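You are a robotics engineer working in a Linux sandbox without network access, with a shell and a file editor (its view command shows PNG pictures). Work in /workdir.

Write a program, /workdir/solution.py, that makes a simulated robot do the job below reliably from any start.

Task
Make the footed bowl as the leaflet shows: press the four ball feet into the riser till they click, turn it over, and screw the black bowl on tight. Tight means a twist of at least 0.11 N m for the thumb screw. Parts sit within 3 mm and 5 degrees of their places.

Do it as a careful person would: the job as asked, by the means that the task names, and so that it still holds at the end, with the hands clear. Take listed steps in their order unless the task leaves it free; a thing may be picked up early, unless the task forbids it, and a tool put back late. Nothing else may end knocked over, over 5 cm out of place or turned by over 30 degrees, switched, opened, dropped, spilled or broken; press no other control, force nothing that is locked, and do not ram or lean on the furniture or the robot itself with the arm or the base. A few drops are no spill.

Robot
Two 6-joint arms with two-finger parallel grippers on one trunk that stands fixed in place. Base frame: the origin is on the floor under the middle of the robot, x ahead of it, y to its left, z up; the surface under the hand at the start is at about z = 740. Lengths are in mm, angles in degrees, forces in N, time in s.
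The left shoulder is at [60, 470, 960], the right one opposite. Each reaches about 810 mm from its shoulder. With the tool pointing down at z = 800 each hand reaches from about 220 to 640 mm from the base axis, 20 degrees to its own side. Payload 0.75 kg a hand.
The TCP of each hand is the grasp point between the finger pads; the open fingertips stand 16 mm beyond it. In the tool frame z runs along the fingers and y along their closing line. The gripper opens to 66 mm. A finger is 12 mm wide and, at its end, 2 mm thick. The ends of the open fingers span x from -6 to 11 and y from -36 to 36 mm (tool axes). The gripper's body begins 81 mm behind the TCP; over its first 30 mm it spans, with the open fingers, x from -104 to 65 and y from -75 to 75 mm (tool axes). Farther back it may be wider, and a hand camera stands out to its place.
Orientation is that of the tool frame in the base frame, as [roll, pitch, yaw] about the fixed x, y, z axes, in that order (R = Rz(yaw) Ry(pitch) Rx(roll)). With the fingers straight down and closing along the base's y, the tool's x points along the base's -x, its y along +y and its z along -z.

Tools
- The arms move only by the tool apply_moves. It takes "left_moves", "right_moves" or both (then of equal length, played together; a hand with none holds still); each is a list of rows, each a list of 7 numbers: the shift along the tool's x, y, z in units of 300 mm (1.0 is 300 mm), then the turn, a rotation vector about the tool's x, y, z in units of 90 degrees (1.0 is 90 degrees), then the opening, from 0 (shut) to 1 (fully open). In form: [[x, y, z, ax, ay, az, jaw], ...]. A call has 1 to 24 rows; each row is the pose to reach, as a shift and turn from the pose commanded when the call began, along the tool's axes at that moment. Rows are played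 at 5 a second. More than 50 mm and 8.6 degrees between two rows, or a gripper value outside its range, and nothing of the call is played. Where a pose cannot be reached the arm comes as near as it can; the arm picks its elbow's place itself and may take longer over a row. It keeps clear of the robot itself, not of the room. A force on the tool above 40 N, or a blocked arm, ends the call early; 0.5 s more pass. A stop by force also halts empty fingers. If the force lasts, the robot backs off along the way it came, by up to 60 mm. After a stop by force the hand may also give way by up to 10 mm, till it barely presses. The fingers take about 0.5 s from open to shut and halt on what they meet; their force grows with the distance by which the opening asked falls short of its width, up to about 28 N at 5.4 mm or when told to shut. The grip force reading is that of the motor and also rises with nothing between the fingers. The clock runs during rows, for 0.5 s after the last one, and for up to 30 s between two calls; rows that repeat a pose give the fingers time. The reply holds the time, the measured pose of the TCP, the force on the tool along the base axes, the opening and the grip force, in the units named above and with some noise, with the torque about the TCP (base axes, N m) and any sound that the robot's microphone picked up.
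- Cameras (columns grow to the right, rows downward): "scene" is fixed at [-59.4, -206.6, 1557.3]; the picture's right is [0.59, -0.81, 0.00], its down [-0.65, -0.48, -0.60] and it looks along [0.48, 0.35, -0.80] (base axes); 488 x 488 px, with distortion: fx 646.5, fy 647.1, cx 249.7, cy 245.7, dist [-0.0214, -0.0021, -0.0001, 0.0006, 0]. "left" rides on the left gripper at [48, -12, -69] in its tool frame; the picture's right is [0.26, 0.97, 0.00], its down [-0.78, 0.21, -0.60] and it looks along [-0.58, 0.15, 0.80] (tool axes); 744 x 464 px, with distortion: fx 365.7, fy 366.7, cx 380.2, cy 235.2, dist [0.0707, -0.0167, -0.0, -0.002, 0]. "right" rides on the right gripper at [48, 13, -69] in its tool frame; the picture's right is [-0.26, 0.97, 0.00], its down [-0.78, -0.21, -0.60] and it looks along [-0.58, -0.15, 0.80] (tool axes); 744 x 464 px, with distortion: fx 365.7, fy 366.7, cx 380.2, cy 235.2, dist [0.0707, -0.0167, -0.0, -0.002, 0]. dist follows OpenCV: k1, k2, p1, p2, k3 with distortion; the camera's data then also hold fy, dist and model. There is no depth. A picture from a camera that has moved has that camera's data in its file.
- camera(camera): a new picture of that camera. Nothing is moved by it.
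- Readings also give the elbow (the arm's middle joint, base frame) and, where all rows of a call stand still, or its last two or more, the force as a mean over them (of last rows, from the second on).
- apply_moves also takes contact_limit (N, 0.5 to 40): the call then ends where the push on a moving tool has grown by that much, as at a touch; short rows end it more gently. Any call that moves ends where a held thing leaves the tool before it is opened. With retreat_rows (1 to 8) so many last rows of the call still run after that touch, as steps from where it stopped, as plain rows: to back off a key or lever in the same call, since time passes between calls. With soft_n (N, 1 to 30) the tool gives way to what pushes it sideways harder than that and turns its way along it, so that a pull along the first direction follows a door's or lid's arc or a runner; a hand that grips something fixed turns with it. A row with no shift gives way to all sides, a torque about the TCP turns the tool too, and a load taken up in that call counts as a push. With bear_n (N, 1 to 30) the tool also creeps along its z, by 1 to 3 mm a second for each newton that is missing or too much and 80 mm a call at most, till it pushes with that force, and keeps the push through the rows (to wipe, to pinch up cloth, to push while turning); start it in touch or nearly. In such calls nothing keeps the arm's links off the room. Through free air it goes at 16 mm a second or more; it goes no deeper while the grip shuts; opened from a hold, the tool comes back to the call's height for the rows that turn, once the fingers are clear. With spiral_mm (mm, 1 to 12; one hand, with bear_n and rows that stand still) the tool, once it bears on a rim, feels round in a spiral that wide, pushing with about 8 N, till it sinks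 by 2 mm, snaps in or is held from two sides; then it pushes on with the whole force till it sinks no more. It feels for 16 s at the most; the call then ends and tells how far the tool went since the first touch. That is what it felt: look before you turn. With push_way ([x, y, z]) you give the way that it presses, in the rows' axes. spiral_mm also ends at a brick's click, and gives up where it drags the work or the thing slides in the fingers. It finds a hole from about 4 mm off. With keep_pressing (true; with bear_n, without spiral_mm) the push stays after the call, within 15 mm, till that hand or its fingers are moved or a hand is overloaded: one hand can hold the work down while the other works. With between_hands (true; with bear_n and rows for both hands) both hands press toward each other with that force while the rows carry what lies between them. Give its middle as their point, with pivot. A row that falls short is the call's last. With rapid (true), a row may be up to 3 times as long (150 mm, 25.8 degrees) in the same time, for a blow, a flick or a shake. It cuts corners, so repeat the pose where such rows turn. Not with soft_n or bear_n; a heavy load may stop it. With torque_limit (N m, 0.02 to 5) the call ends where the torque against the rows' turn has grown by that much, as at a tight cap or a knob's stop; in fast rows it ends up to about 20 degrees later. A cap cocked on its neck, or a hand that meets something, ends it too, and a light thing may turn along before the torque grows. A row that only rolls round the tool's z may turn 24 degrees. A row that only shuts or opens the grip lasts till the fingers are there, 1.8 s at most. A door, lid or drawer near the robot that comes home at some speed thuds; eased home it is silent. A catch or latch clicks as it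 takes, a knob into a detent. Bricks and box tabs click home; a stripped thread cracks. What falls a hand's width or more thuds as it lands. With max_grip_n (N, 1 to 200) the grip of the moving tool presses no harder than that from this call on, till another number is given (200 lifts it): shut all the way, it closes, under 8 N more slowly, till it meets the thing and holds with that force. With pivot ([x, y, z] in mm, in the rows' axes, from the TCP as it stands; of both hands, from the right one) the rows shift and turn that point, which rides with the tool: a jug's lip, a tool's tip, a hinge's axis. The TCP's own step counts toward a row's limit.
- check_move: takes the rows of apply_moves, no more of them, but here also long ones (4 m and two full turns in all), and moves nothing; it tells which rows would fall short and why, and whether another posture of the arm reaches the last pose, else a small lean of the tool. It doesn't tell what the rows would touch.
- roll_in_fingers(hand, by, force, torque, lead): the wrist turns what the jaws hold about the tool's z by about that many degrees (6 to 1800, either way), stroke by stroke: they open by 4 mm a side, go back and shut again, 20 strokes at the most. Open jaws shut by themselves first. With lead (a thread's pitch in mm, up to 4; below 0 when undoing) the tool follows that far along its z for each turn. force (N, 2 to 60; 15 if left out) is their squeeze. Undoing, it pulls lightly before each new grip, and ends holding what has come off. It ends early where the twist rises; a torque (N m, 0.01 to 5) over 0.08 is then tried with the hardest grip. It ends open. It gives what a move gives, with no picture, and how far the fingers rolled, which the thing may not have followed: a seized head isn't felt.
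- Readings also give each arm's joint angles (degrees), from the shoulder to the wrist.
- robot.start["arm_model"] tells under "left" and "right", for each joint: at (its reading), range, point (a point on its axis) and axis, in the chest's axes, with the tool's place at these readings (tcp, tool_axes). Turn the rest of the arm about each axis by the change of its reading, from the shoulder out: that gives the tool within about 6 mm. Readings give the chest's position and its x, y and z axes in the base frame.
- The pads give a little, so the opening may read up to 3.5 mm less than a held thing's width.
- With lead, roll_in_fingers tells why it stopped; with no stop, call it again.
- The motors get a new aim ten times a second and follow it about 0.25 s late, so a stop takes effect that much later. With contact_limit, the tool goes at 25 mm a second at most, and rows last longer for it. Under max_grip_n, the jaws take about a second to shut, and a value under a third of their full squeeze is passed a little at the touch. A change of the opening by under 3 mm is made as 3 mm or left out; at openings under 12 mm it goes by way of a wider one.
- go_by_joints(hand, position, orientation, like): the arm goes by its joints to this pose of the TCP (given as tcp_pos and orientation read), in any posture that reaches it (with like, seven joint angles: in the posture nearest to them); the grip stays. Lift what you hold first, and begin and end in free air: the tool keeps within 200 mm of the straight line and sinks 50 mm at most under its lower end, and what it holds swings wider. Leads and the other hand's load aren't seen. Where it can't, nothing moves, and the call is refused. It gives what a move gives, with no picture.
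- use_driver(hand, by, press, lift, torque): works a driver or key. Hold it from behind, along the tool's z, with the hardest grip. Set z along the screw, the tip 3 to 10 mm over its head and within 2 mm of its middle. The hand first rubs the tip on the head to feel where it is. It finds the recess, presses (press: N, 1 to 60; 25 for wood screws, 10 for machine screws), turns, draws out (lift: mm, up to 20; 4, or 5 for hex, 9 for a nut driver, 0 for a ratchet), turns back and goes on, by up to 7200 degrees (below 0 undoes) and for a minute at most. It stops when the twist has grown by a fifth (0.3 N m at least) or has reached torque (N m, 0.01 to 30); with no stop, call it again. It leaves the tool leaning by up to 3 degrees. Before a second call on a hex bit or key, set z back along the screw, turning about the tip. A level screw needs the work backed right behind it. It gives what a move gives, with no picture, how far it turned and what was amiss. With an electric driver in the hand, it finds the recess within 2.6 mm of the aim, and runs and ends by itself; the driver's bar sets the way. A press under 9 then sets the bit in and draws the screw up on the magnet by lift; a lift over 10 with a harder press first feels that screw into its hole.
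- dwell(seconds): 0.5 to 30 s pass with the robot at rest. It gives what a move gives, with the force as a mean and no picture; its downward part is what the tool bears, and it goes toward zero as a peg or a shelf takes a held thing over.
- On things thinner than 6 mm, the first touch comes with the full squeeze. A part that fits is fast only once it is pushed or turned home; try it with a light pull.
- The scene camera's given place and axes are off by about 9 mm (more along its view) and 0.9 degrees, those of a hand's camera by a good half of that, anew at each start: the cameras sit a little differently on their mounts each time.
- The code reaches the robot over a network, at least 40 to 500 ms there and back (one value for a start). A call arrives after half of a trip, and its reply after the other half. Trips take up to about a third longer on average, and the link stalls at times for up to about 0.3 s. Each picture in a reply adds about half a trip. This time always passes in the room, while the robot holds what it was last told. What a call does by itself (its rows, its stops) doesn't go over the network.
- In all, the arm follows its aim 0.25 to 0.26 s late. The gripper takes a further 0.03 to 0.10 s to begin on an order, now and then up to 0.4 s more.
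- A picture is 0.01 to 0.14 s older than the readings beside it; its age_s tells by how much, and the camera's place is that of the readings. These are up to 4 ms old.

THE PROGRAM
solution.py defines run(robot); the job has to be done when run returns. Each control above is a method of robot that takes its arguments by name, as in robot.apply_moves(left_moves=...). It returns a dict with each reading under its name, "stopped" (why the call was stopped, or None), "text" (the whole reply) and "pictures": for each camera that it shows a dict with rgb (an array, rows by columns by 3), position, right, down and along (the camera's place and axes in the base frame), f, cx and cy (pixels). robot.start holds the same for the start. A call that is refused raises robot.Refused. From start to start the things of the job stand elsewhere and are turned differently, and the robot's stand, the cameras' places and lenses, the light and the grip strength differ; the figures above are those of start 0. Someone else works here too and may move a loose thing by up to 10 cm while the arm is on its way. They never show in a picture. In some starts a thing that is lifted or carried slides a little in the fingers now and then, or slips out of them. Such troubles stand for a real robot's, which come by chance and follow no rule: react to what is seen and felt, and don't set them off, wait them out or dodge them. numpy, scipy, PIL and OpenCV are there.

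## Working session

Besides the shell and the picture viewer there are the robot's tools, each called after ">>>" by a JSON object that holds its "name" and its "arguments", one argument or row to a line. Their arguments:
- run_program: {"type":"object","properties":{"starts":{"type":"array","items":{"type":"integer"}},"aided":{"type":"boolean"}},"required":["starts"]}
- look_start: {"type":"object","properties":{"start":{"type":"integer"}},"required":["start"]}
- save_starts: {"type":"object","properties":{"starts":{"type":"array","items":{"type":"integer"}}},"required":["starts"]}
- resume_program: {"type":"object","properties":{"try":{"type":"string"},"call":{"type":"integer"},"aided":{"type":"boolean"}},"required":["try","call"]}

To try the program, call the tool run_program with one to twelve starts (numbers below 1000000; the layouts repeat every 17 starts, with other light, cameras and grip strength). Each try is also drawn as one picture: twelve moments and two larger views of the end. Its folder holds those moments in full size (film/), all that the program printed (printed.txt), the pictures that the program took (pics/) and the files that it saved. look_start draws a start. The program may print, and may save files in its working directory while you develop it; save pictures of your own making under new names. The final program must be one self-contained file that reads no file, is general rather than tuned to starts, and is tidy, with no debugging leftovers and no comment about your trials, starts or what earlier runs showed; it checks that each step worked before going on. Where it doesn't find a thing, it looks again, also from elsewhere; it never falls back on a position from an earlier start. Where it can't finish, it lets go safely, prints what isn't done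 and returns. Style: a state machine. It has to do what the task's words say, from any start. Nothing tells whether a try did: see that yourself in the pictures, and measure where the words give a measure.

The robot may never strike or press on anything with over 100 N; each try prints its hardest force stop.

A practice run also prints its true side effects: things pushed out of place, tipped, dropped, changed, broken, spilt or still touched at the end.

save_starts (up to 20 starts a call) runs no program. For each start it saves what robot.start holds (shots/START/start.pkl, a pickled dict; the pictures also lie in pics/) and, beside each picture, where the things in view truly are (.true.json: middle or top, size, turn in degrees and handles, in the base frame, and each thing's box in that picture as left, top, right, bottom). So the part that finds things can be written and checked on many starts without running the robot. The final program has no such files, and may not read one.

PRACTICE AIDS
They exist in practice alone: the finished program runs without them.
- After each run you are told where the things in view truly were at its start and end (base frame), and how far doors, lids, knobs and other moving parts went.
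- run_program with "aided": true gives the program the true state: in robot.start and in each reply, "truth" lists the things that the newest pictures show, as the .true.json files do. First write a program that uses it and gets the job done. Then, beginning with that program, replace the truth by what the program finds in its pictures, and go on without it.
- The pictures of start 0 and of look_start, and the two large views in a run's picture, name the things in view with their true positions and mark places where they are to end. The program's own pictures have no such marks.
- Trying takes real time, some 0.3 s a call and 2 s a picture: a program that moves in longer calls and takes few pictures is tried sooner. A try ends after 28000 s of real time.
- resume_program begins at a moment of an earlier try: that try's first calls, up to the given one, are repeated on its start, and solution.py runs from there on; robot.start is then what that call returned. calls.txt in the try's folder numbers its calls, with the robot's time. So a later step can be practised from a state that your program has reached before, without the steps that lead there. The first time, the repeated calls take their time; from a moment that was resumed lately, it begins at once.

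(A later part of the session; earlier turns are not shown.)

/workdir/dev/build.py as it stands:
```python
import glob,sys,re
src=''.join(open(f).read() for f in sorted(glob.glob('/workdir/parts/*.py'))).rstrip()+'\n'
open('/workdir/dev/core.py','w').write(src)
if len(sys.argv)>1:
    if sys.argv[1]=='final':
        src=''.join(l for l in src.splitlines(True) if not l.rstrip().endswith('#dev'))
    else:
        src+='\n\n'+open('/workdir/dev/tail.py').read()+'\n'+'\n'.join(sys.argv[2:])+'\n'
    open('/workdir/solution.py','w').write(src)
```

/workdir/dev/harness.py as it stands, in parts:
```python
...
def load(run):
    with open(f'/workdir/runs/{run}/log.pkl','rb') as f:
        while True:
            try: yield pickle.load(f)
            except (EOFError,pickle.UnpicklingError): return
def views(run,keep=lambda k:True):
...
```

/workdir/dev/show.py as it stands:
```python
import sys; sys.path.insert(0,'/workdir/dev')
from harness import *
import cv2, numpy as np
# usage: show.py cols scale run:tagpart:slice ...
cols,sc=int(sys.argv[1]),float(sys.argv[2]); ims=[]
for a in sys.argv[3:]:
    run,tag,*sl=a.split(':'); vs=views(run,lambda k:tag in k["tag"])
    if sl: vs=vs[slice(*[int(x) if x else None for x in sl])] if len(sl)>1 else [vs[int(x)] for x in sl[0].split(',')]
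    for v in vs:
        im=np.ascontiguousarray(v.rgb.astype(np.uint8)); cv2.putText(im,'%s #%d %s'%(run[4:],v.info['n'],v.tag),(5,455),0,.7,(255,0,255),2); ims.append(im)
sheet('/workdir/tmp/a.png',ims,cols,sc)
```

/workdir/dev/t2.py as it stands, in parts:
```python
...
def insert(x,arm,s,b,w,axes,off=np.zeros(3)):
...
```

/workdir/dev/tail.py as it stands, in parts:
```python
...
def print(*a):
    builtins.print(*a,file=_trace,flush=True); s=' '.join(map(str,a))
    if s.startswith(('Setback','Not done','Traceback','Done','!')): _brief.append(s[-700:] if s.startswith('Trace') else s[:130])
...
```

View /workdir/start0/pics/000_scene.png

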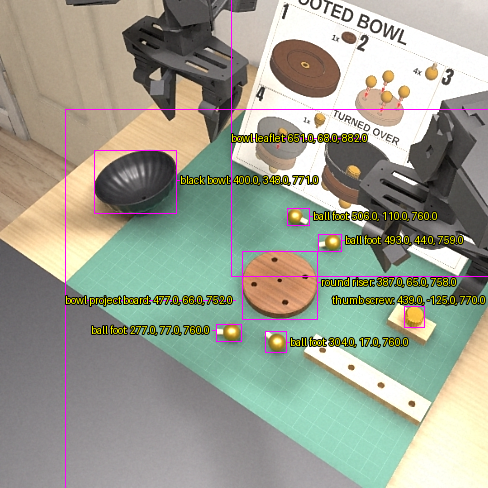

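```bash
cd /workdir; for r in 016_start0 016_start2 016_start7; do echo == $r; grep -v '^--' runs/$r/trace.txt | grep -E 'in after|pushed|Setback|in hand|match|views|lay at|^foot' | cut -c1-150; done
```

```text
== 016_start0
left 9 views 9 on grid 4 unseen 0 10
right 8 views 8 on grid 4 unseen 0 39
match [(-3757, 1, 1), (-975, 1, 0), (-100, -2, 1)]
foot [282.8 101.3 761.1] tilt 85 heading 116 score 2.2 left carry lean 0 gap 13.1 cost 0.4
   lay at [280.  110.  761.1] cost 0.9 lean 0 tilt 84 heading -123
foot [280.7 109.8 761.1] tilt 81 heading -122 score 2.2 left fit lean 40 gap 10.2 cost -0.3
   in hand [ 3.2  0.1 10.8] [ 4.4 -0.2  8.6] alpha 40.4 side 0.1 score 2.2
   in after 2 [-2.3 -0.2 -4.2]
   pushed 27 True [  0.2  -1.1 -11.5]
foot [306.   40.6 761.1] tilt 83 heading 77 score 2.0 left carry lean 0 gap 13.1 cost 0.1
   lay at [280.   50.  761.1] cost 0.9 lean 0 tilt 82 heading -118
foot [279.4  50.5 761.1] tilt 81 heading -119 score 2.2 left fit lean 40 gap 10.7 cost -0.3
   in hand [ 3.5  0.  10.5] [ 4.7 -0.3  8.1] alpha 40.5 side -2.4 score 2.3
   in after 6 [-0.6  2.8 -5.8]
   pushed 33 True [  2.3  -1.3 -11.3]
foot [508.4 141.5 761.1] tilt 83 heading -81 score 2.1 left fit lean 30 gap 12.2 cost 1.2
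   in hand [5.3 0.1 8.7] [ 5.9 -0.   7.5] alpha 51.8 side 1.4 score 2.5
   in after 1 [-0.1  0.9 -4. ]
   pushed 30 True [ -0.    0.6 -10.7]
foot [498.6  66.1 761.1] tilt 69 heading 121 score 2.2 left carry lean 24 gap 12.5 cost 0.9
   lay at [490.  200.  761.1] cost 1.3 lean 12 tilt 81 heading 31
foot [487.4 201.6 761.1] tilt 84 heading 29 score 1.8 left fit lean 34 gap 9.7 cost 0.9
   in hand [5.7 0.1 8.5] [5.4 0.1 8.9] alpha 50.4 side 0.7 score 2.5
   in after 1 [ 0.5  1.3 -5.2]
   pushed 6 True [  0.4  -1.3 -11.1]
== 016_start2
left 9 views 9 on grid 4 unseen 0 24
right 9 views 9 on grid 4 unseen 0 4
match [(-2794, 1, 0), (-1031, 1, -1), (-80, 1, 1)]
foot [508.1 163.2 761.1] tilt 83 heading -51 score 2.2 left carry lean 0 gap 13.1 cost 0.2
   lay at [490.  170.  761.1] cost 1.1 lean 0 tilt 84 heading 25
foot [492.2 163.9 761.1] tilt 84 heading 29 score 2.0 left carry lean 0 gap 13.0 cost 0.1
   lay at [490.  170.  761.1] cost 0.5 lean 0 tilt 84 heading 29
foot [490.1 170.  761.1] tilt 83 heading 29 score 2.2 left fit lean 34 gap 5.3 cost 0.9
   in hand [ 3.7 -0.  10.3] [ 4.6 -0.3  8.8] alpha 46.9 side -0.8 score 2.6
   in after 1 [-0.8  0.3 -4.7]
   pushed 12 True [  0.1  -0.8 -11.4]
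foot [ 342.3 -145.6  761.1] tilt 83 heading 122 score 2.0 right carry lean 0 gap 13.1 cost 0.1
   lay at [340.  -10.  761.1] cost 1.3 lean 0 tilt 83 heading -58
foot [341.  -10.1 761.1] tilt 84 heading -57 score 2.3 left carry lean 0 gap 13.1 cost 0.3
   lay at [340.  -10.  761.1] cost 0.5 lean 0 tilt 84 heading -57
foot [339.6 -11.  761.1] tilt 83 heading -57 score 2.1 left carry lean 0 gap 13.1 cost 0.3
   lay at [340.  -10.  761.1] cost 0.4 lean 0 tilt 83 heading -57
foot [341.8 -10.7 761.1] tilt 83 heading -57 score 2.1 left carry lean 0 gap 13.1 cost 0.3
   lay at [340.  -10.  761.1] cost 0.4 lean 0 tilt 84 heading -57
foot [340.5 -10.1 761.1] tilt 83 heading -57 score 2.1 left carry lean 0 gap 13.1 cost 0.3
   lay at [340.  -10.  761.1] cost 0.4 lean 0 tilt 83 heading -57
foot [340.5 -10.  761.1] tilt 83 heading -57 score 2.1 left carry lean 0 gap 13.1 cost 0.3
   lay at [340.  -10.  761.1] cost 0.4 lean 0 tilt 83 heading -57
foot [340.   -9.7 761.1] tilt 83 heading -57 score 2.0 left carry lean 0 gap 13.1 cost 0.3
   lay at [340.  -10.  761.1] cost 0.4 lean 0 tilt 83 heading -57
foot [339.1  -9.8 761.1] tilt 83 heading -57 score 2.1 left carry lean 0 gap 13.1 cost 0.3
   lay at [340.  -10.  761.1] cost 0.4 lean 0 tilt 83 heading -57
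foot [340.3  -9.8 761.1] tilt 83 heading -57 score 2.1 left carry lean 0 gap 13.1 cost 0.3
   lay at [340.  -10.  761.1] cost 0.4 lean 0 tilt 83 heading -57
foot [340.2 -10.3 761.1] tilt 82 heading -57 score 2.1 left carry lean 0 gap 13.1 cost 0.3
   lay at [340.  -10.  761.1] cost 0.3 lean 0 tilt 82 heading -58
foot [339.5 -15.2 761.1] tilt 73 heading -52 score 1.3 left carry lean 0 gap 13.1 cost 0.3
   lay at [340.  -10.  761.1] cost 0.9 lean 0 tilt 74 heading -53
foot [347.4  -5.2 761.1] tilt 67 heading -72 score 2.0 left fit lean 26 gap 12.2 cost -0.3
   in hand [ 4.7 -0.2  9.3] [ 5.7 -0.5  7.5] alpha 39.4 side -0.1 score 2.4
Setback in FIT_FOOT: the hole was not found
   lay at [400.  140.  761.1] cost 1.7 lean 36 tilt 75 heading 15
Setback in SURVEY: no free way for the left arm
left 6 views 6 on grid 4 unseen 0 18
right 5 views 5 on grid 4 unseen 0 19
foot [401.9 144.5 761.1] tilt 70 heading 2 score 1.7 left fit lean 30 gap 12.2 cost -0.4
   in hand [ 4.3 -0.2  9.6] [ 5.6 -0.6  7.2] alpha 34.5 side -1.5 score 2.1
   in after 3 [-0.5  0.4 -5.4]
   pushed 24 True [ -0.4   0.7 -11.4]
foot [ 436.9 -253.9  752.1] tilt 65 heading -109 score 0.4 right carry lean 0 gap 13.1 cost 0.0
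   lay at [340.  -40.  761.1] cost 2.1 lean 12 tilt 76 heading -64
foot [340.5 -38.1 761.1] tilt 83 heading -63 score 2.2 left fit lean 30 gap 12.2 cost 2.0
   in hand [ 3.8 -0.1  9. ] [ 4.6 -0.3  7.8] alpha 51.4 side -0.4 score 2.5
   in after 4 [-3.1  0.2 -5.6]
   pushed 21 True [ -1.5   1.4 -11.4]
foot [ 588.6 -246.7  752.1] tilt 66 heading 0 score 0.2 right carry lean 12 gap 12.7 cost 0.3
   lay at [370.   20.  761.1] cost 2.9 lean 24 tilt 78 heading 0
foot [370.3  21.6 761.1] tilt 83 heading 0 score 2.4 left carry lean 0 gap 13.1 cost 0.2
   lay at [370.   20.  761.1] cost 0.5 lean 0 tilt 83 heading 0
foot [370.3  26.3 761.1] tilt 83 heading -6 score 2.1 left fit lean 26 gap 12.2 cost 1.6
   in hand [ 3.7 -0.2  9.4] [ 5.1 -0.6  7. ] alpha 55.6 side 0.3 score 2.6
   in after 5 [-1.6 -0.9 -8.1]
   pushed 21 True [ -2.7  -1.1 -11.1]
== 016_start7
left 9 views 9 on grid 4 unseen 0 7
right 8 views 5 on grid 4 unseen 0 9
match [(-595, 1, 2), (-402, 2, 2), (-297, 1, 1)]
foot [262.3 254.3 761.1] tilt 81 heading 106 score 2.1 left fit lean 34 gap 5.3 cost 0.9
   in hand [5.1 0.  8.4] [ 5.7 -0.2  7.3] alpha 46.1 side 0.5 score 2.4
   in after 3 [-1.5  0.7 -5.2]
   pushed 21 True [  1.4   0.1 -11.1]
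foot [449.6 209.3 761.1] tilt 84 heading 173 score 2.3 left carry lean 0 gap 13.1 cost 0.1
   lay at [430.  260.  761.1] cost 1.1 lean 0 tilt 83 heading -82
foot [429.4 259.5 761.1] tilt 81 heading -81 score 2.2 left carry lean 0 gap 13.1 cost 0.2
   lay at [430.  260.  761.1] cost 0.6 lean 0 tilt 81 heading -81
foot [429.4 260.4 761.1] tilt 83 heading -82 score 2.1 left carry lean 0 gap 13.1 cost 0.1
   lay at [430.  260.  761.1] cost 0.7 lean 0 tilt 83 heading -67
foot [428.7 259.7 761.1] tilt 80 heading -67 score 2.2 left fit lean 24 gap 3.6 cost 2.4
   in hand [ 3.9  0.2 10.1] [ 4.9 -0.2  8.2] alpha 58.2 side 0.4 score 2.5
   in after 8 [-0.3  2.6 -4.3]
   pushed 27 True [ -0.7   1.2 -10.4]
Setback in TAKE_FOOT: a foot is not where it was
left 5 views 5 on grid 4 unseen 3 17
right 4 views 2 on grid 4 unseen 0 7
Setback in TAKE_FOOT: a foot is not where it was
left 5 views 5 on grid 4 unseen 1 34
right 5 views 1 on grid 4 unseen 0 8
foot [364.2 -88.  752.1] tilt 177 heading 88 score 1.7 right carry lean 36 gap 12.5 cost 3.1
Setback in TAKE_FOOT: a foot is not where it was
left 6 views 6 on grid 4 unseen 0 16
right 4 views 2 on grid 4 unseen 0 19
Setback in TAKE_FOOT: a foot lies where no hand can take it
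left 6 views 6 on grid 4 unseen 1 23
right 5 views 2 on grid 4 unseen 0 10
foot [221.6 -30.1 761.1] tilt 82 heading -22 score 1.9 left carry lean 12 gap 12.7 cost 0.8
   lay at [340.   50.  761.1] cost 1.4 lean 12 tilt 82 heading -37
foot [338.1  44.7 761.1] tilt 83 heading -31 score 2.1 left carry lean 0 gap 13.1 cost 0.0
   lay at [340.   50.  761.1] cost 0.5 lean 0 tilt 83 heading -46
foot [339.   49.8 761.1] tilt 86 heading -46 score 2.0 left carry lean 0 gap 13.1 cost 0.4
   lay at [340.   50.  761.1] cost 0.7 lean 0 tilt 86 heading -46
foot [340.   49.7 761.1] tilt 84 heading -47 score 1.9 left carry lean 0 gap 13.1 cost 0.3
   lay at [340.   50.  761.1] cost 0.6 lean 0 tilt 84 heading -47
foot [340.7  49.6 761.1] tilt 84 heading -47 score 2.0 left carry lean 0 gap 13.1 cost 0.3
   lay at [340.   50.  761.1] cost 0.6 lean 0 tilt 84 heading -47
foot [339.8  49.7 761.1] tilt 84 heading -48 score 1.9 left carry lean 0 gap 13.1 cost 0.3
   lay at [340.   50.  761.1] cost 0.7 lean 0 tilt 84 heading -48
foot [339.7  49.3 761.1] tilt 84 heading -48 score 2.0 left carry lean 0 gap 13.1 cost 0.3
   lay at [340.   50.  761.1] cost 0.7 lean 0 tilt 85 heading -48
foot [339.1  48.7 761.1] tilt 86 heading -48 score 1.9 left carry lean 0 gap 13.1 cost 0.4
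   lay at [340.   50.  761.1] cost 0.8 lean 0 tilt 86 heading -48
foot [340.8  49.8 761.1] tilt 84 heading -48 score 2.0 left carry lean 0 gap 13.1 cost 0.4
   lay at [340.   50.  761.1] cost 0.7 lean 0 tilt 84 heading -48
foot [340.1  50.4 761.1] tilt 84 heading -48 score 1.9 left carry lean 0 gap 13.1 cost 0.4
   lay at [340.   50.  761.1] cost 0.7 lean 0 tilt 84 heading -48
foot [339.   49.7 761.1] tilt 84 heading -47 score 2.0 left carry lean 0 gap 13.1 cost 0.3
   lay at [340.   50.  761.1] cost 0.6 lean 0 tilt 84 heading -47
foot [340.3  49.2 761.1] tilt 84 heading -47 score 2.0 left carry lean 0 gap 13.1 cost 0.3
   lay at [340.   50.  761.1] cost 0.6 lean 0 tilt 84 heading -47
foot [339.7  49.1 761.1] tilt 84 heading -47 score 1.9 left carry lean 0 gap 13.1 cost 0.3
   lay at [340.   50.  761.1] cost 0.6 lean 0 tilt 84 heading -47
foot [339.   48.9 761.1] tilt 84 heading -47 score 1.9 left carry lean 0 gap 13.1 cost 0.3
   lay at [340.   50.  761.1] cost 0.6 lean 0 tilt 84 heading -47
foot [340.2  50.3 761.1] tilt 84 heading -49 score 1.9 left carry lean 0 gap 13.1 cost 0.4
   lay at [340.   50.  761.1] cost 0.7 lean 0 tilt 85 heading -49
foot [340.2  50.  761.1] tilt 84 heading -49 score 1.9 left carry lean 0 gap 13.1 cost 0.4
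   lay at [340.   50.  761.1] cost 0.7 lean 0 tilt 83 heading -49
foot [339.8  50.9 761.1] tilt 85 heading -50 score 1.9 left carry lean 0 gap 13.1 cost 0.4
   lay at [340.   50.  761.1] cost 0.7 lean 0 tilt 85 heading -50
foot [339.4  50.2 761.1] tilt 84 heading -49 score 2.0 left carry lean 0 gap 13.1 cost 0.4
   lay at [340.   50.  761.1] cost 0.7 lean 0 tilt 84 heading -49
foot [340.5  49.1 761.1] tilt 84 heading -49 score 2.0 left carry lean 0 gap 13.1 cost 0.4
   lay at [340.   50.  761.1] cost 0.7 lean 0 tilt 84 heading -49
foot [339.3  49.3 761.1] tilt 84 heading -49 score 1.9 left carry lean 0 gap 13.1 cost 0.4
   lay at [340.   50.  761.1] cost 0.7 lean 0 tilt 84 heading -49
foot [339.8  49.  761.1] tilt 83 heading -49 score 1.9 left carry lean 0 gap 13.1 cost 0.4
   lay at [340.   50.  761.1] cost 0.7 lean 0 tilt 84 heading -49
foot [339.   49.  761.1] tilt 84 heading -49 score 2.0 left carry lean 0 gap 13.1 cost 0.4
   lay at [340.   50.  761.1] cost 0.7 lean 0 tilt 84 heading -49
foot [339.3  49.1 761.1] tilt 85 heading -49 score 2.0 left carry lean 0 gap 13.1 cost 0.4
   lay at [340.   50.  761.1] cost 0.7 lean 0 tilt 85 heading -49
foot [344.1  48.8 761.1] tilt 69 heading -56 score 1.8 left fit lean 28 gap 7.6 cost 1.8
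   in hand [3.4 0.1 9.3] [ 4.8 -0.4  6.7] alpha 36.4 side 1.0 score 2.0
Setback in FIT_FOOT: the hole was not found
   lay at [430.   80.  761.1] cost 1.9 lean 36 tilt 72 heading -106
left 5 views 5 on grid 4 unseen 2 29
right 5 views 1 on grid 4 unseen 0 14
foot [428.9  76.5 761.1] tilt 65 heading -115 score 2.1 left fit lean 24 gap 12.3 cost -0.1
   in hand [ 4.7 -0.   8.9] [ 5.8 -0.5  6.8] alpha 41.1 side -1.6 score 2.4
   in after 1 [-0.2  0.6 -5.9]
   pushed 15 True [  0.2  -1.3 -11. ]
foot [364.8 -87.5 752.1] tilt 176 heading 112 score 1.7 right carry lean 45 gap 3.7 cost 3.0
   lay at [340.  -40.  761.1] cost 2.6 lean 45 tilt 86 heading -47
Setback in LAY_FOOT: no free way for the right arm
```

```bash
cd /workdir; python3 dev/build.py; cat > tmp/q.py <<'E'
import sys; sys.path.insert(0,'/workdir/dev')
from harness import *
import numpy as np, core
np.set_printoptions(precision=1,suppress=True,linewidth=220)
for run in ('016_start0','016_start2','016_start7'):
    rows=[];n=0
    for name,k,r in load(run):
        if name.startswith('note') or name=='start': continue
        n+=1
        if name=='apply_moves' and 'left_moves' in k and 'refused' not in r:
            rows.append((n,r['left_tcp_pos'][2],r['left_wrist_force'][2],r['left_width']))
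            if 'heard' in r['text']:
                z=rows[-1][1]
                print(run,n,' '.join('%.1f/%.0f'%(a[1]-z,a[2]) for a in rows[-19:]), [l for l in r['text'].splitlines() if l.startswith('heard')])
E
python3 tmp/q.py
```

```text
016_start0 103 18.7/2 15.7/1 12.8/2 11.6/2 11.4/2 11.0/2 10.9/4 10.2/6 7.3/-1 2.1/3 1.9/6 1.9/4 2.0/8 1.9/11 1.9/13 1.8/15 1.8/17 1.6/18 0.0/18 ['heard: snap']
016_start0 176 10.7/5 9.9/4 9.6/1 9.8/4 9.6/6 9.4/3 5.7/-1 1.8/3 1.5/6 1.5/4 1.5/8 1.6/8 1.6/11 1.6/14 1.5/17 1.5/19 1.4/18 1.2/19 0.0/20 ['heard: snap']
016_start0 223 13.9/1 13.7/2 12.1/2 11.4/1 9.6/1 8.8/1 6.9/2 2.0/1 1.0/8 1.0/6 0.9/4 1.1/6 1.0/9 0.8/13 0.9/14 0.7/17 0.8/17 0.8/17 0.0/16 ['heard: snap']
016_start0 283 6.5/2 -9.7/2 -9.0/-3 -9.0/-1 39.4/-3 110.1/-2 46.8/1 24.1/0 20.2/1 16.4/2 14.9/2 10.8/1 10.6/1 9.6/2 8.0/1 6.2/1 1.7/4 1.2/10 0.0/5 ['heard: snap']
016_start2 118 -22.9/-2 -22.4/0 23.6/-2 56.9/0 50.4/1 21.8/1 18.4/2 15.2/2 15.8/1 13.2/1 10.9/1 11.0/0 10.2/0 6.8/1 1.5/4 1.1/7 1.1/6 1.1/7 0.0/10 ['heard: snap']
016_start2 476 19.3/1 16.4/0 14.0/1 11.2/4 11.1/1 11.0/5 11.0/5 9.8/5 8.8/-0 6.0/2 1.4/4 1.1/8 1.1/5 1.0/9 1.0/15 0.9/16 0.9/16 0.8/18 0.0/19 ['heard: snap']
016_start2 545 18.4/2 15.6/2 15.4/1 14.8/0 13.8/1 11.6/2 11.6/2 10.0/4 9.8/0 9.7/3 5.9/2 1.8/1 1.8/5 1.7/5 1.7/6 1.5/10 1.0/11 1.0/13 0.0/14 ['heard: snap']
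016_start2 632 15.5/2 13.9/2 14.0/2 12.2/2 11.2/4 11.0/4 10.5/5 10.5/3 10.3/8 9.4/7 3.1/3 1.2/6 1.1/10 1.1/7 1.1/9 1.0/13 1.0/13 1.0/16 0.0/16 ['heard: snap']
016_start7 75 18.6/1 16.3/2 14.1/1 13.0/1 12.7/2 10.3/2 9.2/2 8.2/1 8.3/-2 5.9/2 1.9/2 1.3/7 1.3/8 1.6/6 1.6/6 1.4/11 1.3/11 1.2/14 0.0/13 ['heard: snap']
016_start7 191 7.1/2 6.6/-2 6.7/2 7.4/2 7.1/2 8.9/1 6.5/-3 6.1/-3 2.5/1 1.1/5 1.0/6 0.9/5 0.8/8 0.8/10 0.7/13 0.6/13 0.6/15 0.3/16 0.0/18 ['heard: snap']
016_start7 896 -19.9/1 -19.9/1 28.0/-2 51.2/-0 25.8/-1 20.0/1 16.8/0 14.7/0 13.3/1 12.3/1 11.2/0 9.9/4 5.1/1 1.3/4 1.1/9 1.0/9 0.9/10 0.8/12 0.0/15 ['heard: snap']
```

```bash
cd /workdir; python3 - <<'E'
import sys; sys.path.insert(0,'dev')
from harness import *
for r in ('022_start0','023_start0'):
    print(r,[(v.tag,v.info['n']) for v in views(r)])
E
python3 dev/show.py 2 0.7 022_start0:set_screw
```

```text
022_start0 [('measure_bowl<set_bowl', 328), ('measure_bowl<set_bowl', 331), ('probe<set_bowl', 335), ('measure_bowl<set_bowl', 336), ('probe<set_bowl', 340), ('probe<set_bowl', 342), ('probe<set_bowl', 344), ('probe<set_bowl', 346), ('look_at<sight_bowl', 350), ('look_at<sight_bowl', 353), ('look_at<check_bowl', 355), ('take_screw<run', 359), ('take_screw<run', 363), ('probe<take_screw', 367), ('probe<take_screw', 369), ('probe<take_screw', 372), ('probe<set_screw', 374), ('probe<set_screw', 378), ('probe<set_screw', 382), ('probe<set_screw', 386)]
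023_start0 [('EXPERIMENT<run', 375), ('probe<EXPERIMENT', 384), ('probe<EXPERIMENT', 390), ('probe<EXPERIMENT', 392), ('probe<EXPERIMENT', 394), ('probe<EXPERIMENT', 397), ('probe<EXPERIMENT', 399)]
```

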